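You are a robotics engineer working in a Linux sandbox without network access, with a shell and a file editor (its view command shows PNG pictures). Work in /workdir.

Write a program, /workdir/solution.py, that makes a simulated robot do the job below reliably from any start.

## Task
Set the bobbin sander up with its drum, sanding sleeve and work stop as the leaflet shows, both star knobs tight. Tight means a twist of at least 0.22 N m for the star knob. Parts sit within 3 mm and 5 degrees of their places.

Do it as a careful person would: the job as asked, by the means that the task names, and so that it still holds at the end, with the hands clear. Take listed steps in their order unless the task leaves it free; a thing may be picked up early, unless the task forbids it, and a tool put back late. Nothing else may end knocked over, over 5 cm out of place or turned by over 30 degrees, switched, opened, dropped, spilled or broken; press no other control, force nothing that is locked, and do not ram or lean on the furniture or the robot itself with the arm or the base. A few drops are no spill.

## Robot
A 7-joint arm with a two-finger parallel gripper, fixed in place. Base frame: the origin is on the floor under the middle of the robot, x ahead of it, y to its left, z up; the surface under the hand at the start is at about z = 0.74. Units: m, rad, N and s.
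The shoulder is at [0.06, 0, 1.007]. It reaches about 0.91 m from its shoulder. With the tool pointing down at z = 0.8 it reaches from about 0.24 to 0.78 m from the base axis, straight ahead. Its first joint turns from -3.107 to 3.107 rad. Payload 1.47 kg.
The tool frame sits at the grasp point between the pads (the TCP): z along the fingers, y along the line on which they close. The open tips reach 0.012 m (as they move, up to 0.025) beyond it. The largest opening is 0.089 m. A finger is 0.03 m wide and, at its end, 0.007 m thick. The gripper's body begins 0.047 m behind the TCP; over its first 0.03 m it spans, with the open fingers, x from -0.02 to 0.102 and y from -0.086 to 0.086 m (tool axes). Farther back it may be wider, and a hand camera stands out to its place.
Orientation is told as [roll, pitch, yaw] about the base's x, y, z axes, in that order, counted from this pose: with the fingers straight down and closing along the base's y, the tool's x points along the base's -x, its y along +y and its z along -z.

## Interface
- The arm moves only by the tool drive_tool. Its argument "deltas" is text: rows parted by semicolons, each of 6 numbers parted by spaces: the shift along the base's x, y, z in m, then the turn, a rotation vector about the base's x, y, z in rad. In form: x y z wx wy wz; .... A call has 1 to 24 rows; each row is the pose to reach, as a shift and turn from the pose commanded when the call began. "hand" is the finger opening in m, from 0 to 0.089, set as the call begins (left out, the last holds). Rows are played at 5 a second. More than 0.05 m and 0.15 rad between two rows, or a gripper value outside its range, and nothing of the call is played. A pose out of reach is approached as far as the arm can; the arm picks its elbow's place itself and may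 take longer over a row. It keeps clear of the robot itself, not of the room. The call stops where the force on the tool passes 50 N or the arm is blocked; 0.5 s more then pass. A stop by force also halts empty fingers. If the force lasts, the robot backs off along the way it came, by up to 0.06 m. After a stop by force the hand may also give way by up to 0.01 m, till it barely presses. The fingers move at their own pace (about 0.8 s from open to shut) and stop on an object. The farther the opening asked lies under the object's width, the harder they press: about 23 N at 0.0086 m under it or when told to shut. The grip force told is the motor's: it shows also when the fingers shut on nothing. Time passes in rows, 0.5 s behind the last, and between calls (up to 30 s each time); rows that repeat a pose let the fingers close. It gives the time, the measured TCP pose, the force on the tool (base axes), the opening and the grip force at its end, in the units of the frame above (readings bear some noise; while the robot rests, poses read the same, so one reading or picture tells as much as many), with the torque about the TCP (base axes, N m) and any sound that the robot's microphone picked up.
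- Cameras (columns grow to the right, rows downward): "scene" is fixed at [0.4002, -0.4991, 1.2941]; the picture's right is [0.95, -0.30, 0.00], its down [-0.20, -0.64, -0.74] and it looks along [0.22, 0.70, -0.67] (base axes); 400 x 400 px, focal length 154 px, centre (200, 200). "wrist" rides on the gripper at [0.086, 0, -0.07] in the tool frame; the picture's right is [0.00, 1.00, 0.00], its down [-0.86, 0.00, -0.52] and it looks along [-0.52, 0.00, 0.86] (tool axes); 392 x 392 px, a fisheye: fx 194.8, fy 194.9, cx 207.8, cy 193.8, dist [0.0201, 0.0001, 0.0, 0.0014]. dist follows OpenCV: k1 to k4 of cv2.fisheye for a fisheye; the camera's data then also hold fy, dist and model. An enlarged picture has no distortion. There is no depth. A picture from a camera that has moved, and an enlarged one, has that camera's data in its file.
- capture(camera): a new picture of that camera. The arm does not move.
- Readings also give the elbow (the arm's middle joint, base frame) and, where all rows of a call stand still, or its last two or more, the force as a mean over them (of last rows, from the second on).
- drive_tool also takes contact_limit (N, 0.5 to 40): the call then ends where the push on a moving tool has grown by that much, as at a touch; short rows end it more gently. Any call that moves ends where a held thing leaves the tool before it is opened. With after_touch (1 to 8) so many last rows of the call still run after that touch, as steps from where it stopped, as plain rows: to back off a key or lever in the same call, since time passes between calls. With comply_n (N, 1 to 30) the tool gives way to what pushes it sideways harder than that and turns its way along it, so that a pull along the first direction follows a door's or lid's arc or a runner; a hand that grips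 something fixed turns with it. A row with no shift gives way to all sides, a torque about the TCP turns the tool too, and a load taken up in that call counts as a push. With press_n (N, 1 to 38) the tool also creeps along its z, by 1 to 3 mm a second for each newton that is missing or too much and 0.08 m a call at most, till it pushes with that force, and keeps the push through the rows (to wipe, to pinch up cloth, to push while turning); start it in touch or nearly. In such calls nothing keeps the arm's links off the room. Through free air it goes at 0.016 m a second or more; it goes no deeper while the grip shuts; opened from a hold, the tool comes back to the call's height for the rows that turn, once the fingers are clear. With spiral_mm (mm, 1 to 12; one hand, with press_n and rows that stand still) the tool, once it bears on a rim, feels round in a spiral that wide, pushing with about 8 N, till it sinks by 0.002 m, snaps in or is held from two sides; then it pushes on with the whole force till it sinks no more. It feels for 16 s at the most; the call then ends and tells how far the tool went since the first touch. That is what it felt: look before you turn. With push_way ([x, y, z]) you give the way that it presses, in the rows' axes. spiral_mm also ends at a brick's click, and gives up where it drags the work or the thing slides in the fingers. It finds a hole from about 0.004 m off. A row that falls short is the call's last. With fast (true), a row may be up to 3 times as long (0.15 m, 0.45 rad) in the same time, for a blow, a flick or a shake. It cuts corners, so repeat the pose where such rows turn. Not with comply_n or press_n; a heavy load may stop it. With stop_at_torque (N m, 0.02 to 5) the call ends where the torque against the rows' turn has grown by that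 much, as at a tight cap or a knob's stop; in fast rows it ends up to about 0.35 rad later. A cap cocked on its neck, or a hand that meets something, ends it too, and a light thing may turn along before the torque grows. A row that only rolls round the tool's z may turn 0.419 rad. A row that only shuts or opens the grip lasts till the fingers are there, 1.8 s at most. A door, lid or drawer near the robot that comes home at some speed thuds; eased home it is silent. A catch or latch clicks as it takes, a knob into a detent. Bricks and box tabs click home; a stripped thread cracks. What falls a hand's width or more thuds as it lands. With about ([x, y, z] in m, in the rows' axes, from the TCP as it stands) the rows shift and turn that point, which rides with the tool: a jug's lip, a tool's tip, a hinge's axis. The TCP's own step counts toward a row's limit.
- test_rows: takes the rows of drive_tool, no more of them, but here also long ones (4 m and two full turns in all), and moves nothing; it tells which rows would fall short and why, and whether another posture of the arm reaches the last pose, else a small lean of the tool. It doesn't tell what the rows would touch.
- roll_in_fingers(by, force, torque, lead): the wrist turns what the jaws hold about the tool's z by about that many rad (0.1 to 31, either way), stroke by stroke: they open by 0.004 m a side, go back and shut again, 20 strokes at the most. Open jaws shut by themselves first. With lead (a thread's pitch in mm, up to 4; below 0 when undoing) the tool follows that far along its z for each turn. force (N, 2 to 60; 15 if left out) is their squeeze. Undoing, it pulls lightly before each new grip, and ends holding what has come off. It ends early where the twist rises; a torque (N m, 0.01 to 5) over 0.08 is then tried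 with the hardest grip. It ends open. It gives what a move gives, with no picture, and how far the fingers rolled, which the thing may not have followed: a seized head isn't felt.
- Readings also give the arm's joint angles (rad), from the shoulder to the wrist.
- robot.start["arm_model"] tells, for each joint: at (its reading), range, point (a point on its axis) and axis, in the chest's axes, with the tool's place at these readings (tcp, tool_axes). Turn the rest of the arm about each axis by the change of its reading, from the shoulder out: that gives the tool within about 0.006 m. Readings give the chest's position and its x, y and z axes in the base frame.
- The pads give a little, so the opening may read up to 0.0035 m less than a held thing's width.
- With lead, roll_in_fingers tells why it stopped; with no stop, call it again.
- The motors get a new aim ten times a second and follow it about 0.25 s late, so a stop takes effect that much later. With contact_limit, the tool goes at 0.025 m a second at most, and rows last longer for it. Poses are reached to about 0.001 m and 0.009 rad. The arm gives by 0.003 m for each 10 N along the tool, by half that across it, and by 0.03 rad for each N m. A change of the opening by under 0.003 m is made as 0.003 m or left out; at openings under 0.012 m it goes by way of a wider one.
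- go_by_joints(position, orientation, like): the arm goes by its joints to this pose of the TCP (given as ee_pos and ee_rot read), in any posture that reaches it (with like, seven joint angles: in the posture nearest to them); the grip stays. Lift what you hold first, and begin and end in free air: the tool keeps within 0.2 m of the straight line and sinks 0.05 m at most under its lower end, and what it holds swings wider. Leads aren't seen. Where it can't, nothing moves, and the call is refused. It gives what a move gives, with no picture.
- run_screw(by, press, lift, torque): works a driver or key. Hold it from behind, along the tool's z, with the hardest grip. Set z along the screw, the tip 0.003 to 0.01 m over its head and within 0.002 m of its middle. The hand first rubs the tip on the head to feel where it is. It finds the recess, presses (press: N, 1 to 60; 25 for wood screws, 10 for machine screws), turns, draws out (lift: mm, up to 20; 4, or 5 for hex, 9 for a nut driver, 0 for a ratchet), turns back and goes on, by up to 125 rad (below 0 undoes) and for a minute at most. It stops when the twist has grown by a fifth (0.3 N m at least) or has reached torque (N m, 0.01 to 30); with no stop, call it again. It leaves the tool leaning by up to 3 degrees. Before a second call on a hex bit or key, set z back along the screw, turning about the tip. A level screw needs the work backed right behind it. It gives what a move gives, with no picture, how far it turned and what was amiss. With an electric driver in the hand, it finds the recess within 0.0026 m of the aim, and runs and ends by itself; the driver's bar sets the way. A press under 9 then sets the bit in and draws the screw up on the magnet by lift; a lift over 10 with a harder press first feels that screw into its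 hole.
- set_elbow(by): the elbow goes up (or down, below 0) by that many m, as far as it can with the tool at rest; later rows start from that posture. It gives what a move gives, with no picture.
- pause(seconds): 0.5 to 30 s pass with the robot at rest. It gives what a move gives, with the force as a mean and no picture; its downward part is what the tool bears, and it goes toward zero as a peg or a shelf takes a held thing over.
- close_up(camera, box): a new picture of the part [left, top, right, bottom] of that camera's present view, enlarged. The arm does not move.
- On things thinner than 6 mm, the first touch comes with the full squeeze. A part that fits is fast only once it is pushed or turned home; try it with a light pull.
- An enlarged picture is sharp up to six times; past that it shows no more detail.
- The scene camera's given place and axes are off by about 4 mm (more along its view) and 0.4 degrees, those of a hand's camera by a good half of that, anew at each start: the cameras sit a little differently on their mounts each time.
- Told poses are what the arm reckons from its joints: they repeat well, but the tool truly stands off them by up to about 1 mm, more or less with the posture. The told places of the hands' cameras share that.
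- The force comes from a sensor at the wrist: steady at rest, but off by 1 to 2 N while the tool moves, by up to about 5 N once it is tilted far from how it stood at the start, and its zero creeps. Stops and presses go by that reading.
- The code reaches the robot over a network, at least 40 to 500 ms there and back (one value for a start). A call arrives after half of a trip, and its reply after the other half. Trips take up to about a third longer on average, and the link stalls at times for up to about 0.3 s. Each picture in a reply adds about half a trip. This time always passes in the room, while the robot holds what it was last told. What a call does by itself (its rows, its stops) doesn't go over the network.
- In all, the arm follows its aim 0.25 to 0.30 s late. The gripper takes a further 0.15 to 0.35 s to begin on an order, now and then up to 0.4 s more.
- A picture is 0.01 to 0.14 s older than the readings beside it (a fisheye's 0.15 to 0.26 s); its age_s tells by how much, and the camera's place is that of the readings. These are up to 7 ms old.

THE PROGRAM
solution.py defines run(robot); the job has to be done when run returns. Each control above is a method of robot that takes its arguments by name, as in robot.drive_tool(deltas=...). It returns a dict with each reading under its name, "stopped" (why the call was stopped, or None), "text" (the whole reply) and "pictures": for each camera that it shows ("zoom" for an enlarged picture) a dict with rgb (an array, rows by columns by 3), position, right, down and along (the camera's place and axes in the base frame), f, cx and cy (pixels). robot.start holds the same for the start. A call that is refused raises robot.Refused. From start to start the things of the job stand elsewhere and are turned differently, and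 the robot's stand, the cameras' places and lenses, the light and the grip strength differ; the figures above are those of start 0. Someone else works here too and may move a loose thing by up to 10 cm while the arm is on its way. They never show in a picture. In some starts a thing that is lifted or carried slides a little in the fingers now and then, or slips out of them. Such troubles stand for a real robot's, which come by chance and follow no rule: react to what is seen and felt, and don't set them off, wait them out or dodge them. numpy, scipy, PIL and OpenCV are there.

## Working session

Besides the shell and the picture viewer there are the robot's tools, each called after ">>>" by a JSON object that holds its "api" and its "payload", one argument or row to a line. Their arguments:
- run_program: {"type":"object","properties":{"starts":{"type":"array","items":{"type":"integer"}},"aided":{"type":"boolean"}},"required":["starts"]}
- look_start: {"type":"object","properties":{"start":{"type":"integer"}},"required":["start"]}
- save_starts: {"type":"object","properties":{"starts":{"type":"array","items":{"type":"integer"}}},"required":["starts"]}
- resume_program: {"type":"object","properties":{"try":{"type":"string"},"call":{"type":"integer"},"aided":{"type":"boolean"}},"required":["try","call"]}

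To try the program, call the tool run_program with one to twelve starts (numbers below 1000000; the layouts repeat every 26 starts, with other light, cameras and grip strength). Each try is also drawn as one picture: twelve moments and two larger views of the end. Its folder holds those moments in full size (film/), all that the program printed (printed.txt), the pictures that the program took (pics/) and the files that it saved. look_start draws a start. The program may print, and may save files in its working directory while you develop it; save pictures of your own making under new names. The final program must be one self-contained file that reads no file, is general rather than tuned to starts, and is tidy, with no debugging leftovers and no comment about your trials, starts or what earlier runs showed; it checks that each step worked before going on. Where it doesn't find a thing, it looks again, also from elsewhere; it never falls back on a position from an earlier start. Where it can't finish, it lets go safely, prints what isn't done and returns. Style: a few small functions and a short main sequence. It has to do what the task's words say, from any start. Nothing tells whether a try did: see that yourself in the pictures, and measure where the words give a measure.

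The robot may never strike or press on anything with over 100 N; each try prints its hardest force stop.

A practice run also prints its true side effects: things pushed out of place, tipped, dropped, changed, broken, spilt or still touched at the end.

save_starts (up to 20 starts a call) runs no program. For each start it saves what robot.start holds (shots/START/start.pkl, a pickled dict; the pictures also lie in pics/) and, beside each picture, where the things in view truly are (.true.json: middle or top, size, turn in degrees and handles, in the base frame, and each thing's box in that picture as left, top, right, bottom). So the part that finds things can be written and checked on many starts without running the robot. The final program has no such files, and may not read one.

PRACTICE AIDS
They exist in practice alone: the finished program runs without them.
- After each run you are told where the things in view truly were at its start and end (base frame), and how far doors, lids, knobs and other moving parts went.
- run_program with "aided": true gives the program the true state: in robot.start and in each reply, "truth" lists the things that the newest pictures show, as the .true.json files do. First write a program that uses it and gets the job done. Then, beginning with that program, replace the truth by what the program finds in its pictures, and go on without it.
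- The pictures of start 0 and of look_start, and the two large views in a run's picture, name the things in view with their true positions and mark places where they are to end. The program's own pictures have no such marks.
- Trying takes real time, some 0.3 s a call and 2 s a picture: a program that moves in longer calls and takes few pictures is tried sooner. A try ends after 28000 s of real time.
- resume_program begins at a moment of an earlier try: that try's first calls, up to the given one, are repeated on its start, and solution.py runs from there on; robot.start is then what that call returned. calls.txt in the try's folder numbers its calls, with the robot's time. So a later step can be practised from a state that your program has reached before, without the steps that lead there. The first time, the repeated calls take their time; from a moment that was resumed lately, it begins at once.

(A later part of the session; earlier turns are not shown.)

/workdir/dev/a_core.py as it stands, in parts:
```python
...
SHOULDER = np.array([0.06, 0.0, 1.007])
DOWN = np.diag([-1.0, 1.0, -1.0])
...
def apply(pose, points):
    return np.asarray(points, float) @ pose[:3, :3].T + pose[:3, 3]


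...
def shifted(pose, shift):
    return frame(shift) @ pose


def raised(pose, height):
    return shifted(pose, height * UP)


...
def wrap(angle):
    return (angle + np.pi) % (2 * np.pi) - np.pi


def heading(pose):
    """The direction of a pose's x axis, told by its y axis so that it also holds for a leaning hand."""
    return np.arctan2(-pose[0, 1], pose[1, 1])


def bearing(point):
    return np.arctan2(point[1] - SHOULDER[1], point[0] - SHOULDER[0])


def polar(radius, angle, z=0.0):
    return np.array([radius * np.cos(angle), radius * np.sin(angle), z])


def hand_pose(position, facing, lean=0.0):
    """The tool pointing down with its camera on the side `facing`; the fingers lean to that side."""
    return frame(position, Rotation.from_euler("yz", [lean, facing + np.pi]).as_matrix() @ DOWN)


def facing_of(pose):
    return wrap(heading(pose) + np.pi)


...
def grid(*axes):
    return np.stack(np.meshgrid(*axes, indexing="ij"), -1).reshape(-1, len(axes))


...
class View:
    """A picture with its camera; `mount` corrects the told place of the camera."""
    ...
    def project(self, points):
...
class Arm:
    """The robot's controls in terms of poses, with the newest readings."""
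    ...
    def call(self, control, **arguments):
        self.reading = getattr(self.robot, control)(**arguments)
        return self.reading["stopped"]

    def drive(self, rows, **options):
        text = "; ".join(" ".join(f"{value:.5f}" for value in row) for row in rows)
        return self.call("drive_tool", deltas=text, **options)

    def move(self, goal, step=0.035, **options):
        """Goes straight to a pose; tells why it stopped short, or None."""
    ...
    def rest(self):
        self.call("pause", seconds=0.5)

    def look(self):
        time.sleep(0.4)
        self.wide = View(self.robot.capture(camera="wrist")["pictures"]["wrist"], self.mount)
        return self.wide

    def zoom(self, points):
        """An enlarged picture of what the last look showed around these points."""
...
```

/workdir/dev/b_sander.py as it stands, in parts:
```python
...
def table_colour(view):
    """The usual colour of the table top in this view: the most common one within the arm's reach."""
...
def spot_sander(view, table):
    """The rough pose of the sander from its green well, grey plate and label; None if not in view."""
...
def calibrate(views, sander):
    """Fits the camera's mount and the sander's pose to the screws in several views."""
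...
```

>>> {"api": "run_program", "payload": {
  "starts": [0,1,2,3,4,5,6,7,8,9,10,11],
  "aided": true
}}

```text
start 0: the program ran to its end; ended at 34 s after 20 calls; force stops 0; side effects: none; picture: runs/006_start0/film.png
truly, at the start (base frame, m): drum washer middle [0.473, 0.403, 0.765], turned -76.0 degrees; throat ring middle [0.578, 0.384, 0.766], turned -76.0 degrees; rubber drum middle [0.727, -0.179, 0.785], turned 9.0 degrees; sanding sleeve middle [0.584, -0.315, 0.785], turned -165.0 degrees; drum washer middle [0.495, 0.317, 0.765], turned -76.0 degrees; work stop middle [0.4, -0.166, 0.751], turned -55.0 degrees; star knob middle [0.384, -0.321, 0.753], turned -101.0 degrees; star knob middle [0.514, -0.067, 0.753], turned 74.0 degrees
truly, at the end (base frame, m): drum washer middle [0.473, 0.403, 0.765], turned -76.0 degrees; throat ring middle [0.578, 0.384, 0.766], turned -76.0 degrees; rubber drum middle [0.727, -0.179, 0.785], turned 9.0 degrees; sanding sleeve middle [0.584, -0.315, 0.785], turned -165.0 degrees; drum washer middle [0.495, 0.317, 0.765], turned -76.0 degrees; work stop middle [0.4, -0.166, 0.751], turned -55.0 degrees; star knob middle [0.384, -0.321, 0.753], turned -101.0 degrees; star knob middle [0.514, -0.067, 0.753], turned 74.0 degrees; parts board middle [0.537, 0.373, 0.753], turned -76.0 degrees; leaflet middle [0.781, 0.144, 0.873], turned -94.0 degrees
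[[ 0.8974  0.3429  0.2776  0.4545]
 [ 0.3276 -0.9394  0.1013  0.144 ]
 [ 0.2955  0.     -0.9553  1.1   ]
 [ 0.      0.      0.      1.    ]]
 3.6 [0.4548, 0.1447, 1.1004] [0.0, 0.297, -2.792] F [0.1, 0.1, 0.0] T [-0.01, 0.01, 0.0] w 0.0887 0.1 None
[-0.333, -0.517, 0.529, 2.159, 0.332, 1.155, -0.267]
[189.6152 182.25   164.9297] [0.554 0.11  0.765] -0.006592653589767129
cal [-0.0005 -0.0004 -0.0015 -0.0015  0.0002  0.0018  0.0009 -0.     -0.0001  0.0063] 67 0.9566952586195174
S [0.5549 0.11   0.7649] -0.0002467670972352965 0.2186567206951803

start 1: the program ran to its end; ended at 40 s after 20 calls; force stops 0; side effects: none; picture: runs/006_start1/film.png
truly, at the start (base frame, m): drum washer middle [0.192, 0.592, 0.765], turned -35.0 degrees; throat ring middle [0.284, 0.647, 0.766], turned -35.0 degrees; rubber drum middle [0.709, 0.283, 0.785], turned -36.0 degrees; sanding sleeve middle [0.769, 0.203, 0.785], turned 159.0 degrees; drum washer middle [0.265, 0.542, 0.765], turned -35.0 degrees; work stop middle [0.766, 0.398, 0.751], turned -126.0 degrees; star knob middle [0.659, 0.096, 0.753], turned 6.0 degrees; star knob middle [0.634, 0.173, 0.753], turned 115.0 degrees; parts board middle [0.259, 0.612, 0.753], turned -35.0 degrees
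truly, at the end (base frame, m): drum washer middle [0.192, 0.592, 0.765], turned -35.0 degrees; throat ring middle [0.284, 0.647, 0.766], turned -35.0 degrees; rubber drum middle [0.709, 0.283, 0.785], turned -36.0 degrees; sanding sleeve middle [0.769, 0.203, 0.785], turned 159.0 degrees; drum washer middle [0.265, 0.542, 0.765], turned -35.0 degrees; work stop middle [0.766, 0.398, 0.751], turned -126.0 degrees; star knob middle [0.659, 0.096, 0.753], turned 6.0 degrees; star knob middle [0.634, 0.173, 0.753], turned 115.0 degrees; parts board middle [0.259, 0.612, 0.753], turned -35.0 degrees
[[ 0.8974  0.3429  0.2776  0.4545]
 [ 0.3276 -0.9394  0.1013  0.144 ]
 [ 0.2955  0.     -0.9553  1.1   ]
 [ 0.      0.      0.      1.    ]]
 2.7 [0.4548, 0.1436, 1.0998] [0.0, 0.298, -2.793] F [0.0, 0.0, -0.2] T [-0.01, -0.08, -0.01] w 0.0887 0.1 None
[-0.316, -0.515, 0.513, 2.164, 0.325, 1.15, -0.264]
[159.1465 166.8169 154.7715] [0.4887 0.4313 0.765 ] 0.7884073464102394
cal [ 0.0002 -0.0024 -0.0001  0.0017 -0.0014  0.001   0.003   0.003   0.     -0.0064] 67 1.0164343311036106
S [0.4917 0.4344 0.765 ] 0.7819705752044435 0.7884840572129109

start 2: the program ran to its end; ended at 39 s after 20 calls; force stops 0; side effects: none; picture: runs/006_start2/film.png
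truly, at the start (base frame, m): drum washer middle [0.482, 0.308, 0.765], turned -84.0 degrees; throat ring middle [0.583, 0.273, 0.766], turned -84.0 degrees; rubber drum middle [0.492, -0.353, 0.785], turned -114.0 degrees; sanding sleeve middle [0.58, -0.323, 0.785], turned 146.0 degrees; drum washer middle [0.49, 0.22, 0.765], turned -84.0 degrees; work stop middle [0.558, -0.21, 0.751], turned -61.0 degrees; star knob middle [0.698, -0.247, 0.753], turned 90.0 degrees; star knob middle [0.4, -0.198, 0.753], turned 94.0 degrees; parts board middle [0.54, 0.269, 0.753], turned -84.0 degrees
truly, at the end (base frame, m): drum washer middle [0.482, 0.308, 0.765], turned -84.0 degrees; throat ring middle [0.583, 0.273, 0.766], turned -84.0 degrees; rubber drum middle [0.492, -0.353, 0.785], turned -114.0 degrees; sanding sleeve middle [0.58, -0.323, 0.785], turned 146.0 degrees; drum washer middle [0.49, 0.22, 0.765], turned -84.0 degrees; work stop middle [0.558, -0.21, 0.751], turned -61.0 degrees; star knob middle [0.698, -0.247, 0.753], turned 90.0 degrees; star knob middle [0.4, -0.198, 0.753], turned 94.0 degrees; parts board middle [0.54, 0.269, 0.753], turned -84.0 degrees
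[[ 0.8974  0.3429  0.2776  0.4545]
 [ 0.3276 -0.9394  0.1013  0.144 ]
 [ 0.2955  0.     -0.9553  1.1   ]
 [ 0.      0.      0.      1.    ]]
 3.2 [0.4541, 0.144, 1.1007] [-0.002, 0.302, -2.794] F [-0.1, 0.1, -0.4] T [0.0, -0.04, -0.04] w 0.0888 0.0 None
[-0.311, -0.518, 0.51, 2.166, 0.325, 1.15, -0.26]
[177.     169.3555 144.0781] [0.6   0.012 0.765] -0.006592653589767129
cal [ 0.0003 -0.0028 -0.0028  0.0023  0.001  -0.0013  0.0048 -0.0019 -0.0001  0.0102] 67 0.9323484507015986
S [0.6048 0.0101 0.7649] 0.0036140582963598783 0.018468601699623274

start 3: the program ran to its end; ended at 37 s after 20 calls; force stops 0; side effects: none; picture: runs/006_start3/film.png
truly, at the start (base frame, m): drum washer middle [0.416, 0.299, 0.765], turned -72.0 degrees; throat ring middle [0.522, 0.287, 0.766], turned -72.0 degrees; rubber drum middle [0.76, -0.233, 0.785], turned -102.0 degrees; sanding sleeve middle [0.351, -0.28, 0.785], turned -73.0 degrees; drum washer middle [0.442, 0.216, 0.765], turned -72.0 degrees; work stop middle [0.604, -0.212, 0.751], turned 120.0 degrees; star knob middle [0.606, -0.333, 0.753], turned 123.0 degrees; star knob middle [0.495, -0.307, 0.753], turned -20.0 degrees; parts board middle [0.481, 0.274, 0.753], turned -72.0 degrees
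truly, at the end (base frame, m): drum washer middle [0.416, 0.299, 0.765], turned -72.0 degrees; throat ring middle [0.522, 0.287, 0.766], turned -72.0 degrees; rubber drum middle [0.76, -0.233, 0.785], turned -102.0 degrees; sanding sleeve middle [0.351, -0.28, 0.785], turned -73.0 degrees; drum washer middle [0.442, 0.216, 0.765], turned -72.0 degrees; work stop middle [0.604, -0.212, 0.751], turned 120.0 degrees; star knob middle [0.606, -0.333, 0.753], turned 123.0 degrees; star knob middle [0.495, -0.307, 0.753], turned -20.0 degrees; parts board middle [0.481, 0.274, 0.753], turned -72.0 degrees; leaflet middle [0.853, 0.109, 0.873], turned -73.0 degrees
[[ 0.8974  0.3429  0.2776  0.4545]
 [ 0.3276 -0.9394  0.1013  0.144 ]
 [ 0.2955  0.     -0.9553  1.1   ]
 [ 0.      0.      0.      1.    ]]
 3.3 [0.4542, 0.1443, 1.1] [-0.004, 0.3, -2.796] F [-0.2, 0.6, 0.4] T [-0.09, -0.01, -0.03] w 0.0888 0.1 None
[-0.309, -0.517, 0.508, 2.168, 0.323, 1.148, -0.257]
[181.5703 171.9126 146.8428] [0.602 0.01  0.765] 0.008407346410232996
cal [ 0.0009 -0.0019  0.0046  0.0064 -0.0004 -0.0018  0.0027  0.001   0.0004 -0.0083] 67 0.789694546065029
S [0.6047 0.011  0.7654] 0.0001255813668793465 0.020215117856340177

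start 4: the program ran to its end; ended at 36 s after 20 calls; force stops 0; side effects: none; picture: runs/006_start4/film.png
truly, at the start (base frame, m): drum washer middle [0.55, 0.322, 0.765], turned -114.0 degrees; throat ring middle [0.62, 0.242, 0.766], turned -114.0 degrees; rubber drum middle [0.492, -0.248, 0.785], turned -89.0 degrees; sanding sleeve middle [0.373, -0.453, 0.785], turned -53.0 degrees; drum washer middle [0.514, 0.242, 0.765], turned -114.0 degrees; work stop middle [0.661, -0.258, 0.751], turned 13.0 degrees; star knob middle [0.343, -0.3, 0.753], turned 113.0 degrees; star knob middle [0.594, -0.502, 0.753], turned -176.0 degrees
truly, at the end (base frame, m): drum washer middle [0.55, 0.322, 0.765], turned -114.0 degrees; throat ring middle [0.62, 0.242, 0.766], turned -114.0 degrees; rubber drum middle [0.492, -0.248, 0.785], turned -89.0 degrees; sanding sleeve middle [0.373, -0.453, 0.785], turned -53.0 degrees; drum washer middle [0.514, 0.242, 0.765], turned -114.0 degrees; work stop middle [0.661, -0.258, 0.751], turned 13.0 degrees; star knob middle [0.343, -0.3, 0.753], turned 113.0 degrees; star knob middle [0.594, -0.502, 0.753], turned -176.0 degrees; parts board middle [0.581, 0.26, 0.753], turned -114.0 degrees; leaflet middle [0.837, 0.044, 0.873], turned -91.0 degrees
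[[ 0.8974  0.3429  0.2776  0.4545]
 [ 0.3276 -0.9394  0.1013  0.144 ]
 [ 0.2955  0.     -0.9553  1.1   ]
 [ 0.      0.      0.      1.    ]]
 3.3 [0.4542, 0.1445, 1.0998] [-0.005, 0.302, -2.791] F [-0.1, 0.0, 0.1] T [0.01, 0.0, -0.03] w 0.0887 0.0 None
[-0.311, -0.518, 0.51, 2.168, 0.328, 1.148, -0.265]
[202.3652 198.6289 174.    ] [ 0.5527 -0.0393  0.765 ] -0.006592653589767129
cal [ 0.0013 -0.0013  0.0037  0.0029  0.0019 -0.0003  0.0035 -0.0017  0.0003  0.0012] 67 1.153341385543341
S [ 0.5562 -0.0411  0.7653] -0.005395836850699229 -0.08260255796876483

start 5: the program ran to its end; ended at 37 s after 20 calls; force stops 0; side effects: none; picture: runs/006_start5/film.png
truly, at the start (base frame, m): drum washer middle [0.559, 0.409, 0.765], turned -104.0 degrees; throat ring middle [0.643, 0.343, 0.766], turned -104.0 degrees; rubber drum middle [0.45, -0.333, 0.785], turned 119.0 degrees; sanding sleeve middle [0.836, -0.247, 0.785], turned 67.0 degrees; drum washer middle [0.538, 0.323, 0.765], turned -104.0 degrees; work stop middle [0.567, -0.131, 0.751], turned -112.0 degrees; star knob middle [0.635, -0.33, 0.753], turned 126.0 degrees; star knob middle [0.44, -0.212, 0.753], turned -13.0 degrees; parts board middle [0.601, 0.353, 0.753], turned -104.0 degrees
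truly, at the end (base frame, m): drum washer middle [0.559, 0.409, 0.765], turned -104.0 degrees; throat ring middle [0.643, 0.343, 0.766], turned -104.0 degrees; rubber drum middle [0.45, -0.333, 0.785], turned 119.0 degrees; sanding sleeve middle [0.836, -0.247, 0.785], turned 67.0 degrees; drum washer middle [0.538, 0.323, 0.765], turned -104.0 degrees; work stop middle [0.567, -0.131, 0.751], turned -112.0 degrees; star knob middle [0.635, -0.33, 0.753], turned 126.0 degrees; star knob middle [0.44, -0.212, 0.753], turned -13.0 degrees; parts board middle [0.601, 0.353, 0.753], turned -104.0 degrees
[[ 0.8974  0.3429  0.2776  0.4545]
 [ 0.3276 -0.9394  0.1013  0.144 ]
 [ 0.2955  0.     -0.9553  1.1   ]
 [ 0.      0.      0.      1.    ]]
 3.1 [0.4547, 0.144, 1.0996] [0.0, 0.297, -2.793] F [0.3, 0.1, 0.1] T [-0.02, 0.05, -0.01] w 0.0888 0.2 None
[-0.312, -0.513, 0.513, 2.162, 0.321, 1.152, -0.258]
[191.5518 192.6992 169.8438] [0.602 0.066 0.765] -0.006592653589767129
cal [ 0.0025 -0.0006 -0.002  -0.0009  0.0012 -0.0016  0.0028 -0.0051 -0.0001  0.0091] 67 1.0734426572043125
S [0.6048 0.0609 0.7649] 0.002468675928914534 0.11131792448322633

start 6: the program ran to its end; ended at 35 s after 20 calls; force stops 0; side effects: none; picture: runs/006_start6/film.png
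truly, at the start (base frame, m): drum washer middle [0.258, 0.61, 0.765], turned -30.0 degrees; throat ring middle [0.345, 0.671, 0.766], turned -30.0 degrees; rubber drum middle [0.704, 0.164, 0.785], turned 116.0 degrees; sanding sleeve middle [0.783, 0.25, 0.785], turned 48.0 degrees; drum washer middle [0.334, 0.565, 0.765], turned -30.0 degrees; work stop middle [0.611, 0.296, 0.751], turned -50.0 degrees; star knob middle [0.729, 0.09, 0.753], turned 153.0 degrees; star knob middle [0.484, 0.146, 0.753], turned 18.0 degrees
truly, at the end (base frame, m): drum washer middle [0.258, 0.61, 0.765], turned -30.0 degrees; throat ring middle [0.345, 0.671, 0.766], turned -30.0 degrees; rubber drum middle [0.704, 0.164, 0.785], turned 116.0 degrees; sanding sleeve middle [0.783, 0.25, 0.785], turned 48.0 degrees; drum washer middle [0.334, 0.565, 0.765], turned -30.0 degrees; work stop middle [0.611, 0.296, 0.751], turned -50.0 degrees; star knob middle [0.729, 0.09, 0.753], turned 153.0 degrees; star knob middle [0.484, 0.146, 0.753], turned 18.0 degrees; parts board middle [0.324, 0.635, 0.753], turned -30.0 degrees
[[ 0.8974  0.3429  0.2776  0.4545]
 [ 0.3276 -0.9394  0.1013  0.144 ]
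 [ 0.2955  0.     -0.9553  1.1   ]
 [ 0.      0.      0.      1.    ]]
 3.2 [0.4545, 0.144, 1.1002] [-0.003, 0.3, -2.796] F [-0.6, 0.3, 0.5] T [-0.09, -0.08, 0.0] w 0.0889 0.0 None
[-0.312, -0.515, 0.51, 2.164, 0.326, 1.15, -0.262]
[190.5938 189.6094 167.3125] [0.4933 0.4267 0.765 ] 0.7884073464102394
cal [-0.0012 -0.0002 -0.0055 -0.0022 -0.0036 -0.001  -0.0016  0.0091 -0.0003 -0.0045] 67 1.3616852956182048
S [0.4917 0.4358 0.7647] 0.7838822597652162 0.7900459078549062

start 7: the program ran to its end; ended at 36 s after 20 calls; force stops 0; side effects: none; picture: runs/006_start7/film.png
truly, at the start (base frame, m): drum washer middle [0.577, 0.403, 0.765], turned -65.0 degrees; throat ring middle [0.684, 0.404, 0.766], turned -65.0 degrees; rubber drum middle [0.596, -0.152, 0.785], turned -95.0 degrees; sanding sleeve middle [0.488, -0.298, 0.785], turned 107.0 degrees; drum washer middle [0.614, 0.323, 0.765], turned -65.0 degrees; work stop middle [0.447, -0.11, 0.751], turned 136.0 degrees; star knob middle [0.691, -0.223, 0.753], turned -161.0 degrees; star knob middle [0.288, -0.181, 0.753], turned 106.0 degrees
truly, at the end (base frame, m): drum washer middle [0.577, 0.403, 0.765], turned -65.0 degrees; throat ring middle [0.684, 0.404, 0.766], turned -65.0 degrees; rubber drum middle [0.596, -0.152, 0.785], turned -95.0 degrees; sanding sleeve middle [0.488, -0.298, 0.785], turned 107.0 degrees; drum washer middle [0.614, 0.323, 0.765], turned -65.0 degrees; work stop middle [0.447, -0.11, 0.751], turned 136.0 degrees; star knob middle [0.691, -0.223, 0.753], turned -161.0 degrees; star knob middle [0.288, -0.181, 0.753], turned 106.0 degrees; parts board middle [0.645, 0.386, 0.753], turned -65.0 degrees
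[[ 0.8974  0.3429  0.2776  0.4545]
 [ 0.3276 -0.9394  0.1013  0.144 ]
 [ 0.2955  0.     -0.9553  1.1   ]
 [ 0.      0.      0.      1.    ]]
 3.2 [0.4544, 0.144, 1.1004] [0.0, 0.298, -2.796] F [0.3, -0.1, 0.2] T [0.01, 0.04, 0.01] w 0.0888 0.0 None
[-0.312, -0.517, 0.511, 2.164, 0.323, 1.152, -0.258]
[167.     160.5938 144.6719] [0.554 0.112 0.765] -0.006592653589767129
cal [ 0.0005 -0.0014  0.0014 -0.0016  0.0037  0.0011  0.0011 -0.0021  0.0003  0.0083] 67 0.9748531057876397
S [0.5551 0.1099 0.7653] 0.00175297765114023 0.21848452275469732

start 8: the program ran to its end; ended at 34 s after 20 calls; force stops 0; side effects: none; picture: runs/006_start8/film.png
truly, at the start (base frame, m): drum washer middle [0.5, 0.276, 0.765], turned -82.0 degrees; throat ring middle [0.602, 0.245, 0.766], turned -82.0 degrees; rubber drum middle [0.557, -0.431, 0.785], turned 165.0 degrees; sanding sleeve middle [0.413, -0.076, 0.785], turned -109.0 degrees; drum washer middle [0.512, 0.189, 0.765], turned -82.0 degrees; work stop middle [0.5, -0.247, 0.751], turned -100.0 degrees; star knob middle [0.517, -0.326, 0.753], turned 109.0 degrees; star knob middle [0.693, -0.292, 0.753], turned 160.0 degrees
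truly, at the end (base frame, m): drum washer middle [0.5, 0.276, 0.765], turned -82.0 degrees; throat ring middle [0.602, 0.245, 0.766], turned -82.0 degrees; rubber drum middle [0.557, -0.431, 0.785], turned 165.0 degrees; sanding sleeve middle [0.413, -0.076, 0.785], turned -109.0 degrees; drum washer middle [0.512, 0.189, 0.765], turned -82.0 degrees; work stop middle [0.5, -0.247, 0.751], turned -100.0 degrees; star knob middle [0.517, -0.326, 0.753], turned 109.0 degrees; star knob middle [0.693, -0.292, 0.753], turned 160.0 degrees; parts board middle [0.56, 0.24, 0.753], turned -82.0 degrees
[[ 0.8974  0.3429  0.2776  0.4545]
 [ 0.3276 -0.9394  0.1013  0.144 ]
 [ 0.2955  0.     -0.9553  1.1   ]
 [ 0.      0.      0.      1.    ]]
 3.4 [0.4539, 0.1445, 1.0998] [0.0, 0.3, -2.789] F [0.0, -0.3, 0.1] T [0.05, 0.02, 0.01] w 0.0887 0.0 None
[-0.307, -0.517, 0.51, 2.168, 0.323, 1.148, -0.264]
[208.1821 203.29   181.5   ] [ 0.602 -0.042  0.765] 0.008407346410232996
cal [ 0.0003 -0.0007  0.0034  0.0072 -0.0019 -0.0021  0.0032  0.0017  0.0003 -0.0077] 67 1.1288328340542473
S [ 0.6052 -0.0403  0.7653] 0.0006887183780411 -0.07374354924271455

start 9: the program ran to its end; ended at 38 s after 20 calls; force stops 0; side effects: none; picture: runs/006_start9/film.png
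truly, at the start (base frame, m): drum washer middle [0.423, 0.42, 0.765], turned -111.0 degrees; throat ring middle [0.497, 0.344, 0.766], turned -111.0 degrees; rubber drum middle [0.412, -0.108, 0.785], turned 93.0 degrees; sanding sleeve middle [0.682, -0.099, 0.785], turned 153.0 degrees; drum washer middle [0.39, 0.338, 0.765], turned -111.0 degrees; work stop middle [0.544, -0.09, 0.751], turned 77.0 degrees; star knob middle [0.582, -0.172, 0.753], turned -9.0 degrees; star knob middle [0.362, 0.071, 0.753], turned -122.0 degrees
truly, at the end (base frame, m): drum washer middle [0.423, 0.42, 0.765], turned -111.0 degrees; throat ring middle [0.497, 0.344, 0.766], turned -111.0 degrees; rubber drum middle [0.412, -0.108, 0.785], turned 93.0 degrees; sanding sleeve middle [0.682, -0.099, 0.785], turned 153.0 degrees; drum washer middle [0.39, 0.338, 0.765], turned -111.0 degrees; work stop middle [0.544, -0.09, 0.751], turned 77.0 degrees; star knob middle [0.582, -0.172, 0.753], turned -9.0 degrees; star knob middle [0.362, 0.071, 0.753], turned -122.0 degrees; parts board middle [0.457, 0.36, 0.753], turned -111.0 degrees; leaflet middle [0.776, 0.187, 0.873], turned -94.0 degrees
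[[ 0.8974  0.3429  0.2776  0.4545]
 [ 0.3276 -0.9394  0.1013  0.144 ]
 [ 0.2955  0.     -0.9553  1.1   ]
 [ 0.      0.      0.      1.    ]]
 3.2 [0.4547, 0.1441, 1.0992] [0.0, 0.299, -2.792] F [-0.3, 0.3, 0.2] T [-0.05, -0.02, -0.01] w 0.0889 0.0 None
[-0.316, -0.517, 0.515, 2.166, 0.325, 1.148, -0.262]
[161.9795 154.5186 138.6553] [0.554 0.106 0.765] 0.008407346410232996
cal [-0.0025 -0.0025  0.0033  0.0012 -0.0025 -0.0005  0.0002  0.0039  0.0004 -0.0081] 67 1.0639046752501435
S [0.5542 0.1099 0.7654] 0.0002624491118398846 0.21877221171143657

start 10: the program ran to its end; ended at 38 s after 20 calls; force stops 0; side effects: none; picture: runs/006_start10/film.png
truly, at the start (base frame, m): drum washer middle [0.048, 0.662, 0.765], turned -39.0 degrees; throat ring middle [0.143, 0.71, 0.766], turned -39.0 degrees; rubber drum middle [0.322, 0.198, 0.785], turned -121.0 degrees; sanding sleeve middle [0.631, 0.413, 0.785], turned -40.0 degrees; drum washer middle [0.117, 0.607, 0.765], turned -39.0 degrees; work stop middle [0.262, 0.334, 0.751], turned -127.0 degrees; star knob middle [0.463, 0.237, 0.753], turned 164.0 degrees; star knob middle [0.76, 0.461, 0.753], turned -45.0 degrees; parts board middle [0.117, 0.677, 0.753], turned -39.0 degrees
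truly, at the end (base frame, m): drum washer middle [0.048, 0.662, 0.765], turned -39.0 degrees; throat ring middle [0.143, 0.71, 0.766], turned -39.0 degrees; rubber drum middle [0.322, 0.198, 0.785], turned -121.0 degrees; sanding sleeve middle [0.631, 0.413, 0.785], turned -40.0 degrees; drum washer middle [0.117, 0.607, 0.765], turned -39.0 degrees; work stop middle [0.262, 0.334, 0.751], turned -127.0 degrees; star knob middle [0.463, 0.237, 0.753], turned 164.0 degrees; star knob middle [0.76, 0.461, 0.753], turned -45.0 degrees; parts board middle [0.117, 0.677, 0.753], turned -39.0 degrees
[[ 0.8974  0.3429  0.2776  0.4545]
 [ 0.3276 -0.9394  0.1013  0.144 ]
 [ 0.2955  0.     -0.9553  1.1   ]
 [ 0.      0.      0.      1.    ]]
 3.1 [0.4544, 0.1437, 1.1001] [0.002, 0.3, -2.791] F [0.3, 0.0, 0.1] T [0.01, 0.04, 0.0] w 0.0888 0.1 None
[-0.312, -0.517, 0.511, 2.166, 0.323, 1.15, -0.264]
[177.2227 168.5894 146.2891] [0.384 0.54  0.765] 0.7884073464102394
cal [ 0.0012 -0.0003 -0.0011  0.0024  0.0024  0.0013  0.0009  0.002  -0.0001 -0.0022] 67 0.846596265965557
S [0.3849 0.542  0.7649] 0.7862380548875036 1.0308315350796706

start 11: the program ran to its end; ended at 34 s after 20 calls; force stops 0; side effects: none; picture: runs/006_start11/film.png
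truly, at the start (base frame, m): drum washer middle [0.583, 0.538, 0.765], turned -113.0 degrees; throat ring middle [0.654, 0.459, 0.766], turned -113.0 degrees; rubber drum middle [0.716, -0.052, 0.785], turned 76.0 degrees; sanding sleeve middle [0.6, -0.26, 0.785], turned 13.0 degrees; drum washer middle [0.548, 0.457, 0.765], turned -113.0 degrees; work stop middle [0.423, -0.166, 0.751], turned -138.0 degrees; star knob middle [0.546, 0.036, 0.753], turned 161.0 degrees; star knob middle [0.325, 0.036, 0.753], turned -75.0 degrees
truly, at the end (base frame, m): drum washer middle [0.583, 0.538, 0.765], turned -113.0 degrees; throat ring middle [0.654, 0.459, 0.766], turned -113.0 degrees; rubber drum middle [0.716, -0.052, 0.785], turned 76.0 degrees; sanding sleeve middle [0.6, -0.26, 0.785], turned 13.0 degrees; drum washer middle [0.548, 0.457, 0.765], turned -113.0 degrees; work stop middle [0.423, -0.166, 0.751], turned -138.0 degrees; star knob middle [0.546, 0.036, 0.753], turned 161.0 degrees; star knob middle [0.325, 0.036, 0.753], turned -75.0 degrees; parts board middle [0.615, 0.476, 0.753], turned -113.0 degrees
[[ 0.8974  0.3429  0.2776  0.4545]
 [ 0.3276 -0.9394  0.1013  0.144 ]
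 [ 0.2955  0.     -0.9553  1.1   ]
 [ 0.      0.      0.      1.    ]]
 3.2 [0.4542, 0.1437, 1.0997] [0.0, 0.3, -2.793] F [0.5, -0.4, -0.2] T [0.04, 0.05, 0.03] w 0.0887 0.0 None
[-0.314, -0.518, 0.513, 2.166, 0.325, 1.15, -0.262]
[194.6636 180.7344 156.252 ] [0.552 0.213 0.765] -0.006592653589767129
cal [ 0.0005  0.0001 -0.0009  0.0047  0.0035  0.0047  0.003  -0.0019 -0.0001  0.0026] 67 0.9723654801946094
S [0.555  0.2111 0.7649] -0.004029607178753949 0.4032164624312237
```

```bash
cd /workdir/dev; cat > dbg.py <<'E'


import pickle as _pickle
np.set_printoptions(precision=4,suppress=True,linewidth=200)
_log=open('log.txt','w')
def L(*a):
    print(*a,file=_log,flush=True)
TRUTH={}
def note(r):
    seen={}
    for t in r.get('truth',[]): seen.setdefault(t['name'],[]).append(t)
    TRUTH.update(seen)
class Spy:
    def __init__(s,robot): s.r=robot; s.start=robot.start; s.Refused=robot.Refused; s.n=0; note(robot.start); s.last=robot.start
    def __getattr__(s,name):
        def f(**k):
            s.n+=1
            r=getattr(s.r,name)(**k); note(r)
            if 'ee_pos' in r:
                s.last=r
                kk={a:b for a,b in k.items() if a!='deltas'}
                if 'deltas' in k: kk['n']=k['deltas'].count(';')+1
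                extra=[l for l in r['text'].split('\n') if not l.startswith(('t:','ee_','wrist_f','ft_t','grip_','joint','elbow','chest'))]
                L(f"  #{s.n} {name} {kk} t={r['t']} p={r['ee_pos']} r={r['ee_rot']} F={r['wrist_force']} T={r['ft_torque']} w={r['grip_width']} g={r['grip_force']}",*extra)
            elif r.get('pictures'):
                l=s.last
                _pickle.dump(dict(reading={a:b for a,b in l.items() if a!='pictures'},truth=r.get('truth')),open('pic%03d.pkl'%s.n,'wb'))
                L(f"  #{s.n} {name}")
            return r
        return f
E
cat > ex4.py <<'E'
def tip(w): return 0.012+0.055*np.sqrt(1-((w/2-0.009)/0.055)**2)-0.042
def travel(a,goal,z):
    p=a.pose
    a.move(raised(p,max(0,z-p[2,3])))
    g=raised(goal,max(0,z-goal[2,3]))
    f0=wrap(facing_of(a.pose)-bearing(a.position)); f1=wrap(facing_of(g)-bearing(g[:3,3]))
    if abs(f0-f1)>2.5:
        m=(a.position+g[:3,3])/2; a.move(hand_pose(m,bearing(m)+(f0+f1)/2))
    a.move(g); 
    if g[2,3]>goal[2,3]: a.move(goal)
def at(T,g,P): return shifted(T,np.asarray(P)-apply(T,g))
def shot(a,sc,P,rad,tag):
    L(tag); a.look(); a.zoom(np.asarray(P)+grid([-rad,rad],[-rad,rad],[-rad/2,rad/2]))
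def sshot(a,sc,P,rad):
    uv=sc.project(np.asarray(P)+grid([-rad,rad],[-rad,rad],[-rad/2,rad/2])); a.robot.close_up(camera='scene',box=[int(v) for v in np.r_[uv.min(0),uv.max(0)]])
def hand(a,w,n=5): a.drive([np.zeros(6)]*n,hand=w)
def fine(a,T):
    for _ in range(3):
        a.move(T); a.rest()
        if np.linalg.norm(T[:3,3]-a.position)<0.0003: break
def run(robot):
    robot=Spy(robot); a=Arm(robot); sc=View(robot.start['pictures']['scene'])
    T0={k:list(v) for k,v in TRUTH.items()}
    az=0.35; P=SHOULDER*(1,1,0)+polar(0.42,az,1.10); T=hand_pose(P,az,0.3)
    a.call('go_by_joints',position=P.tolist(),orientation=Rotation.from_matrix(T[:3,:3]@DOWN).as_euler('xyz').tolist(),like=[az,-0.3,0,1.5,0,1.6,0])
    v=a.look(); table=table_colour(v); S=spot_sander(v,table)
    for k,v in TRUTH.items():
        if len(v)>=len(T0.get(k,[])): T0[k]=v
    views=[]; az=bearing(S[:3,3])
    for f in (0,1.0,2.0,0,-1.0,-2.0):
        a.move(hand_pose(S[:3,3]+[0,0,0.19],az+f))
        if f==0 and views: continue
        views.append(a.look())
    a.mount,S=calibrate(views,S); L('S',S[:3,3],heading(S)); O=S[:3,3]
    _pickle.dump(dict(S=S,mount=a.mount,table=table),open('data.pkl','wb'))
    def take(T,w,wopen,P,rad,up=0.06):
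        travel(a,raised(T,up),0.97); hand(a,wopen); shot(a,sc,P,rad,'pre')
        a.move(T,contact_limit=5); fine(a,T); shot(a,sc,P,rad,'at'); hand(a,max(w-0.009,0),8); shot(a,sc,P,rad,'held'); sshot(a,sc,P,0.05)
        a.move(raised(T,0.03),step=0.015)
    def washer(W,zend):
        g=np.array([-0.0085,0,0.0157])
        take(at(hand_pose([0,0,0],bearing(W),0.7),g,W),0.054,0.07,W,0.03)
        H=hand_pose([0,0,0],az,0.7)
        T=at(H,g,O+[0,0,0.115]); travel(a,T,0.93); fine(a,T); shot(a,sc,O+[0,0,0.115],0.03,'hover')
        a.move(at(H,g,O+[0,0,zend]),contact_limit=3); a.rest(); sshot(a,sc,O+[0,0,0.05],0.07)
        hand(a,0.06); a.move(raised(a.pose,0.13-zend)); shot(a,sc,O+[0,0,zend],0.05,'done'); L(TRUTH['drum washer'])
    washer(np.array(T0['drum washer'][0]['centre']),0.002)
    # ring
    C=np.array(T0['throat ring'][0]['centre']); g=np.array([-0.0105,0.0375,0.0235]); depth=0.0278-(0.0105*np.sin(.7)+0.0235*np.cos(.7))
    zg=0.004-0.006+depth
    take(at(hand_pose([0,0,0],bearing(C),0.7),g,C+[0,0,zg]),0.017,0.035,C,0.05)
    H=hand_pose([0,0,0],az,0.7)
    T=at(H,g,O+[0,0,0.12]); travel(a,T,0.93); fine(a,T); shot(a,sc,O+[0,0,0.12],0.05,'hover')
    T=at(H,g,O+[0,0,0.015]); a.move(T,contact_limit=3); fine(a,T); shot(a,sc,O+[0,0,0.015],0.05,'low'); L(TRUTH['throat ring'])
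    a.move(raised(T,-0.016),step=0.001,contact_limit=2); a.rest(); shot(a,sc,O+[0,0,0.005],0.05,'touch'); sshot(a,sc,O,0.06); L(TRUTH['throat ring'])
    hand(a,0.026); a.move(raised(a.pose,0.13)); shot(a,sc,O,0.05,'done'); L(TRUTH['throat ring'])
    for name,w in (('rubber drum',0.048),('sanding sleeve',0.054)):
        C=np.array(T0[name][0]['centre']); g=np.array([0,0,0.04])
        take(at(hand_pose([0,0,0],bearing(C)),g,C),w,0.08,C,0.05)
        H=hand_pose([0,0,0],az)
        T=at(H,g,O+[0,0,0.155]); a.move(raised(a.pose,0.05)); travel(a,T,0.96); fine(a,T); shot(a,sc,O+[0,0,0.155],0.05,'hover'); L(TRUTH[name])
        a.move(at(H,g,O+[0,0,0.03]),contact_limit=5); a.rest(); sshot(a,sc,O+[0,0,0.05],0.07)
        hand(a,0.07); a.move(raised(a.pose,0.08)); shot(a,sc,O+[0,0,0.05],0.05,'done'); L(TRUTH[name])
    washer(np.array(T0['drum washer'][1]['centre']),0.09)
    K=T0['star knob'][0]; C=np.array(K['centre']); g=np.array([0,0,0.0185]); y=np.radians(K['yaw']); f=bearing(C)+(y-bearing(C)+np.pi/6)%(np.pi/3)-np.pi/6
    take(at(hand_pose([0,0,0],f),g,C),0.035,0.06,C,0.025)
    H=hand_pose([0,0,0],az)
    T=at(H,g,O+[0,0,0.125]); travel(a,T,0.93); fine(a,T); shot(a,sc,O+[0,0,0.125],0.025,'hover'); L(TRUTH['star knob'])
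    a.move(raised(T,-0.03),step=0.002,contact_limit=3); a.rest(); sshot(a,sc,O+[0,0,0.1],0.04); a.look(); L(TRUTH['star knob'])
    for i in range(5):
        a.call('roll_in_fingers',by=20,torque=0.35,lead=1.25); a.look(); L(TRUTH['star knob'])
    sshot(a,sc,O+[0,0,0.1],0.04)
E
cat a_core.py b_sander.py dbg.py ex4.py > ../solution.py
```

```text
(no output)
```

>>> {"api": "run_program", "payload": {
  "starts": [0],
  "aided": true
}}

```text
start 0: the program ran to its end; ended at 492 s after 256 calls; force stops 0; side effects: none; picture: runs/007_start0/film.png
truly, at the start (base frame, m): drum washer middle [0.473, 0.403, 0.765], turned -76.0 degrees; throat ring middle [0.578, 0.384, 0.766], turned -76.0 degrees; rubber drum middle [0.727, -0.179, 0.785], turned 9.0 degrees; sanding sleeve middle [0.584, -0.315, 0.785], turned -165.0 degrees; drum washer middle [0.495, 0.317, 0.765], turned -76.0 degrees; work stop middle [0.4, -0.166, 0.751], turned -55.0 degrees; star knob middle [0.384, -0.321, 0.753], turned -101.0 degrees; star knob middle [0.514, -0.067, 0.753], turned 74.0 degrees
truly, at the end (base frame, m): throat ring middle [0.554, 0.11, 0.767], turned -103.0 degrees; sanding sleeve middle [0.555, 0.111, 0.801], turned -112.0 degrees; drum washer middle [0.555, 0.111, 0.849], turned -94.0 degrees; work stop middle [0.4, -0.166, 0.751], turned -55.0 degrees; star knob middle [0.555, 0.11, 0.865], turned -58.0 degrees; star knob middle [0.514, -0.067, 0.753], turned 74.0 degrees; leaflet middle [0.781, 0.144, 0.873], turned -94.0 degrees; parts board middle [0.537, 0.373, 0.753], turned -76.0 degrees
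```

```bash
cd /workdir/runs/007_start0; grep -v -E "capture|close_up" log.txt | grep -E "contact_limit|roll_in|hand|name" | sed -e "s/'size': [^]]*\], //g; s/'foot_top_z'/z/g; s/'name': //g" | cut -c1-420
```

```text
  #17 drive_tool {'hand': 0.07, 'n': 5} t=31.2 p=[0.4701, 0.4004, 0.8428] r=[0.002, 0.702, -2.373] F=[0.2, 0.3, 0.2] T=[-0.05, 0.04, -0.02] w=0.0701 g=0.0 mean force: [0.13, -0.25, 0.14]
  #20 drive_tool {'contact_limit': 5, 'n': 2} t=34.8 p=[0.4706, 0.4005, 0.7823] r=[0.002, 0.7, -2.365] F=[0.0, 0.0, 0.1] T=[-0.01, 0.01, 0.0] w=0.0701 g=0.0
  #25 drive_tool {'hand': 0.045, 'n': 8} t=40.1 p=[0.4706, 0.4003, 0.7824] r=[0.004, 0.7, -2.365] F=[-0.1, 0.2, 0.1] T=[-0.05, 0.0, -0.03] w=0.0536 g=22.4 mean force: [-0.06, -0.08, -0.02]
  #41 drive_tool {'contact_limit': 3, 'n': 4} t=56.0 p=[0.5521, 0.1095, 0.8704] r=[0.0, 0.702, -2.923] F=[0.7, 0.0, -0.2] T=[0.07, -0.03, 0.04] w=0.0533 g=21.8 stopped in row 2: the force on the tool changed by as much as was asked; the commanded pose now lies on the row's line, as far along as the tool got
  #44 drive_tool {'hand': 0.06, 'n': 5} t=59.2 p=[0.552, 0.1093, 0.8699] r=[0.0, 0.702, -2.923] F=[-0.4, -0.3, -0.2] T=[0.03, -0.06, 0.01] w=0.0605 g=0.0 mean force: [0.02, -0.23, -0.08]
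[{'drum washer', 'centre': [0.555, 0.11, 0.753], 'yaw': -98.0, 'tilt': 0, z: [0.75, 0.756]}, {'drum washer', 'centre': [0.495, 0.317, 0.765], 'yaw': -76.0, 'tilt': 0, z: [0.762, 0.768]}]
  #51 drive_tool {'hand': 0.035, 'n': 5} t=67.7 p=[0.5489, 0.4092, 0.8517] r=[-0.003, 0.703, -2.506] F=[-0.1, 0.1, 0.6] T=[-0.05, 0.05, -0.03] w=0.0344 g=0.0 mean force: [-0.04, -0.21, 0.38]
  #54 drive_tool {'contact_limit': 5, 'n': 2} t=71.3 p=[0.5506, 0.4093, 0.791] r=[-0.002, 0.703, -2.506] F=[0.0, -0.2, -0.1] T=[0.01, 0.0, 0.0] w=0.0344 g=0.1
  #63 drive_tool {'hand': 0.008000000000000002, 'n': 8} t=80.4 p=[0.5495, 0.4104, 0.7912] r=[0.003, 0.696, -2.501] F=[-0.2, -0.1, 0.2] T=[0.0, 0.01, -0.02] w=0.0177 g=17.8 mean force: [-0.07, -0.18, 0.21]
  #79 drive_tool {'contact_limit': 3, 'n': 3} t=98.1 p=[0.5392, 0.1452, 0.8054] r=[0.0, 0.697, -2.923] F=[-0.4, -0.5, -0.4] T=[0.07, -0.03, 0.04] w=0.0177 g=17.4
[{'throat ring', 'centre': [0.552, 0.11, 0.78], 'yaw': -103.0, 'tilt': 1, z: [0.775, 0.784]}]
  #86 drive_tool {'contact_limit': 2, 'n': 17} t=105.4 p=[0.5394, 0.1447, 0.7957] r=[0.005, 0.704, -2.92] F=[0.0, -0.3, 0.1] T=[0.06, -0.02, 0.03] w=0.0177 g=17.6 stopped in row 12: the force on the tool changed by as much as was asked; the commanded pose now lies on the row's line, as far along as the tool got
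[{'throat ring', 'centre': [0.552, 0.109, 0.77], 'yaw': -103.0, 'tilt': 1, z: [0.766, 0.775]}]
  #91 drive_tool {'hand': 0.026, 'n': 5} t=108.9 p=[0.5395, 0.1446, 0.7957] r=[0.0, 0.696, -2.923] F=[0.1, 0.1, 0.1] T=[-0.03, 0.02, -0.01] w=0.0264 g=0.1 mean force: [0.12, -0.03, 0.17]
[{'throat ring', 'centre': [0.552, 0.109, 0.768], 'yaw': -103.0, 'tilt': 8, z: [0.756, 0.78]}]
  #98 drive_tool {'hand': 0.08, 'n': 5} t=120.8 p=[0.7274, -0.1782, 0.8849] r=[-0.002, 0.0, 2.876] F=[0.3, 0.1, 0.1] T=[-0.01, 0.04, -0.01] w=0.0797 g=0.1 mean force: [0.15, -0.02, 0.07]
  #101 drive_tool {'contact_limit': 5, 'n': 2} t=124.4 p=[0.7264, -0.1783, 0.8242] r=[-0.002, -0.002, 2.876] F=[-0.2, -0.3, 0.1] T=[0.05, -0.04, 0.0] w=0.0797 g=0.1
  #110 drive_tool {'hand': 0.039, 'n': 8} t=133.8 p=[0.7271, -0.1792, 0.8245] r=[-0.002, 0.009, 2.876] F=[0.1, -0.2, 0.3] T=[0.05, 0.02, 0.0] w=0.0456 g=13.7 mean force: [0.12, -0.05, 0.22]
[{'rubber drum', 'centre': [0.554, 0.109, 0.92], 'yaw': 37.0, 'tilt': 1, z: [0.875, 0.966]}]
  #127 drive_tool {'contact_limit': 5, 'n': 4} t=153.1 p=[0.5556, 0.1101, 0.8402] r=[0.0, 0.0, -2.921] F=[0.1, -0.3, 0.8] T=[0.08, 0.05, -0.01] w=0.0477 g=22.9 stopped in row 4: the force on the tool changed by as much as was asked; the commanded pose now lies on the row's line, as far along as the tool got
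  #130 drive_tool {'hand': 0.07, 'n': 5} t=156.5 p=[0.5546, 0.1104, 0.8402] r=[0.0, 0.0, -2.921] F=[0.3, -0.5, 0.6] T=[0.08, 0.04, 0.0] w=0.0704 g=0.0 mean force: [0.26, -0.34, 0.33]
[{'rubber drum', 'centre': [0.554, 0.11, 0.801], 'yaw': 37.0, 'tilt': 0, z: [0.756, 0.846]}]
  #137 drive_tool {'hand': 0.08, 'n': 5} t=165.6 p=[0.5839, -0.3154, 0.885] r=[0.002, -0.002, 2.604] F=[0.3, 0.1, 0.2] T=[0.0, 0.04, -0.01] w=0.0803 g=0.0 mean force: [0.19, 0.0, 0.32]
  #140 drive_tool {'contact_limit': 5, 'n': 2} t=169.2 p=[0.5831, -0.3148, 0.8252] r=[0.002, -0.004, 2.595] F=[0.0, -0.1, 0.1] T=[0.02, 0.0, 0.0] w=0.0803 g=0.0
  #149 drive_tool {'hand': 0.045, 'n': 8} t=178.2 p=[0.5845, -0.3152, 0.8255] r=[0.003, -0.002, 2.604] F=[0.1, -0.3, 0.0] T=[0.06, 0.02, -0.01] w=0.0527 g=17.8 mean force: [0.14, -0.03, 0.2]
[{'sanding sleeve', 'centre': [0.554, 0.109, 0.918], 'yaw': -114.0, 'tilt': 1, z: [0.873, 0.964]}]
  #166 drive_tool {'contact_limit': 5, 'n': 4} t=195.8 p=[0.5555, 0.1102, 0.8877] r=[0.001, 0.002, -2.923] F=[1.5, 0.4, -1.5] T=[0.09, -0.12, -0.01] w=0.0524 g=16.2 stopped in row 3: the force on the tool changed by as much as was asked; the commanded pose now lies on the row's line, as far along as the tool got
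  #169 drive_tool {'hand': 0.07, 'n': 5} t=199.5 p=[0.5555, 0.1099, 0.8883] r=[0.0, 0.007, -2.925] F=[-0.2, -0.3, 0.1] T=[0.05, -0.04, -0.01] w=0.0698 g=0.1 mean force: [-0.18, -0.38, 0.12]
[{'sanding sleeve', 'centre': [0.556, 0.11, 0.813], 'yaw': -112.0, 'tilt': 1, z: [0.768, 0.858]}]
  #176 drive_tool {'hand': 0.07, 'n': 5} t=207.3 p=[0.492, 0.3153, 0.8435] r=[-0.007, 0.701, -2.517] F=[0.4, -0.2, 0.1] T=[0.01, 0.05, 0.03] w=0.0698 g=0.1 mean force: [0.16, -0.21, 0.28]
  #179 drive_tool {'contact_limit': 5, 'n': 2} t=210.9 p=[0.4917, 0.3141, 0.7818] r=[-0.007, 0.701, -2.517] F=[0.2, -0.4, 0.0] T=[0.04, 0.03, 0.03] w=0.0698 g=0.1
  #188 drive_tool {'hand': 0.045, 'n': 8} t=219.8 p=[0.4916, 0.3149, 0.7821] r=[0.003, 0.707, -2.51] F=[0.2, -0.6, 0.2] T=[0.03, 0.04, 0.02] w=0.0527 g=18.7 mean force: [0.25, -0.52, 0.46]
  #204 drive_tool {'contact_limit': 3, 'n': 1} t=234.3 p=[0.5518, 0.1093, 0.8832] r=[-0.002, 0.693, -2.922] F=[0.4, -0.3, -0.8] T=[0.03, 0.09, 0.04] w=0.0524 g=16.8 stopped in row 1: the force on the tool changed by as much as was asked; the commanded pose now lies on the row's line, as far along as the tool got
  #207 drive_tool {'hand': 0.06, 'n': 5} t=237.5 p=[0.5518, 0.1094, 0.8837] r=[-0.002, 0.694, -2.922] F=[-0.2, -0.4, 0.4] T=[0.02, 0.02, 0.02] w=0.0601 g=0.0 mean force: [0.03, -0.43, 0.28]
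[{'drum washer', 'centre': [0.555, 0.11, 0.753], 'yaw': -98.0, 'tilt': 1, z: [0.75, 0.757]}, {'drum washer', 'centre': [0.552, 0.109, 0.86], 'yaw': -94.0, 'tilt': 2, z: [0.856, 0.864]}]
  #214 drive_tool {'hand': 0.06, 'n': 5} t=246.5 p=[0.3843, -0.321, 0.8315] r=[0.002, 0.002, 2.419] F=[0.2, -0.5, 0.3] T=[0.09, 0.03, -0.02] w=0.0601 g=0.1 mean force: [0.12, -0.5, 0.42]
  #217 drive_tool {'contact_limit': 5, 'n': 2} t=250.1 p=[0.3836, -0.3209, 0.7715] r=[0.002, 0.002, 2.428] F=[0.3, -0.5, 0.5] T=[0.08, 0.05, -0.01] w=0.0601 g=0.1
  #226 drive_tool {'hand': 0.026000000000000002, 'n': 8} t=259.1 p=[0.3838, -0.3208, 0.7714] r=[0.005, -0.007, 2.428] F=[-0.1, -0.6, 0.1] T=[0.1, -0.03, -0.01] w=0.0347 g=19.7 mean force: [-0.23, -0.51, 0.21]
[{'star knob', 'centre': [0.555, 0.11, 0.89], 'yaw': -47.0, 'tilt': 0, z: [0.877, 0.904]}, {'star knob', 'centre': [0.514, -0.067, 0.753], 'yaw': 74.0, 'tilt': 0, z: [0.74, 0.767]}]
  #242 drive_tool {'contact_limit': 3, 'n': 15} t=274.8 p=[0.5548, 0.11, 0.8985] r=[-0.005, 0.002, -2.922] F=[0.2, -0.3, -0.1] T=[0.04, 0.03, -0.02] w=0.0347 g=19.5 stopped in row 7: the force on the tool changed by as much as was asked; the commanded pose now lies on the row's line, as far along as the tool got
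[{'star knob', 'centre': [0.556, 0.11, 0.881], 'yaw': -47.0, 'tilt': 1, z: [0.867, 0.894]}, {'star knob', 'centre': [0.514, -0.067, 0.753], 'yaw': 74.0, 'tilt': 0, z: [0.74, 0.767]}]
  #246 roll_in_fingers {'by': 20, 'torque': 0.35, 'lead': 1.25} t=341.4 p=[0.5541, 0.1103, 0.8961] r=[-0.009, 0.009, 0.557] F=[0.4, -0.1, 0.2] T=[0.02, 0.06, -0.01] w=0.0524 g=0.0 mean force: [0.12, -0.53, 0.25] fingers rolled: 18.5 strokes: 7
[{'star knob', 'centre': [0.555, 0.11, 0.87], 'yaw': -28.0, 'tilt': 0, z: [0.857, 0.884]}, {'star knob', 'centre': [0.514, -0.067, 0.753], 'yaw': 74.0, 'tilt': 0, z: [0.74, 0.767]}]
  #248 roll_in_fingers {'by': 20, 'torque': 0.35, 'lead': 1.25} t=407.2 p=[0.5551, 0.1104, 0.8944] r=[-0.003, 0.009, 0.55] F=[-0.4, -0.3, -0.1] T=[0.05, -0.06, -0.01] w=0.0536 g=0.1 mean force: [-0.21, -0.26, 0.3] fingers rolled: 15.708 strokes: 6
[{'star knob', 'centre': [0.555, 0.11, 0.867], 'yaw': 151.0, 'tilt': 0, z: [0.854, 0.881]}, {'star knob', 'centre': [0.514, -0.067, 0.753], 'yaw': 74.0, 'tilt': 0, z: [0.74, 0.767]}]
  #250 roll_in_fingers {'by': 20, 'torque': 0.35, 'lead': 1.25} t=465.9 p=[0.5551, 0.1104, 0.8934] r=[0.002, -0.022, -2.997] F=[-0.1, 0.0, 0.6] T=[0.01, -0.01, 0.01] w=0.0536 g=0.1 mean force: [-0.34, -0.03, 0.44] fingers rolled: 9.46 strokes: 6 stopped: the twist at the wrist rose to the torque asked for
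[{'star knob', 'centre': [0.555, 0.11, 0.865], 'yaw': -53.0, 'tilt': 0, z: [0.852, 0.879]}, {'star knob', 'centre': [0.514, -0.067, 0.753], 'yaw': 74.0, 'tilt': 0, z: [0.74, 0.767]}]
  #252 roll_in_fingers {'by': 20, 'torque': 0.35, 'lead': 1.25} t=478.5 p=[0.5555, 0.1104, 0.8934] r=[0.0, -0.021, -3.039] F=[-0.6, -0.6, 0.4] T=[0.09, -0.1, 0.0] w=0.0536 g=0.0 mean force: [-0.51, -0.38, 0.53] fingers rolled: 0.0 strokes: 2 stopped: the twist at the wrist rose to the torque asked for
[{'star knob', 'centre': [0.555, 0.11, 0.865], 'yaw': -55.0, 'tilt': 0, z: [0.852, 0.879]}, {'star knob', 'centre': [0.514, -0.067, 0.753], 'yaw': 74.0, 'tilt': 0, z: [0.74, 0.767]}]
  #254 roll_in_fingers {'by': 20, 'torque': 0.35, 'lead': 1.25} t=491.2 p=[0.556, 0.1103, 0.8933] r=[0.0, -0.021, -3.084] F=[-0.6, -0.5, 0.4] T=[0.08, -0.1, 0.0] w=0.0536 g=0.0 mean force: [-0.5, -0.07, 0.5] fingers rolled: 0.017 strokes: 2 stopped: the twist at the wrist rose to the torque asked for
[{'star knob', 'centre': [0.555, 0.11, 0.865], 'yaw': -58.0, 'tilt': 0, z: [0.852, 0.879]}, {'star knob', 'centre': [0.514, -0.067, 0.753], 'yaw': 74.0, 'tilt': 0, z: [0.74, 0.767]}]
```

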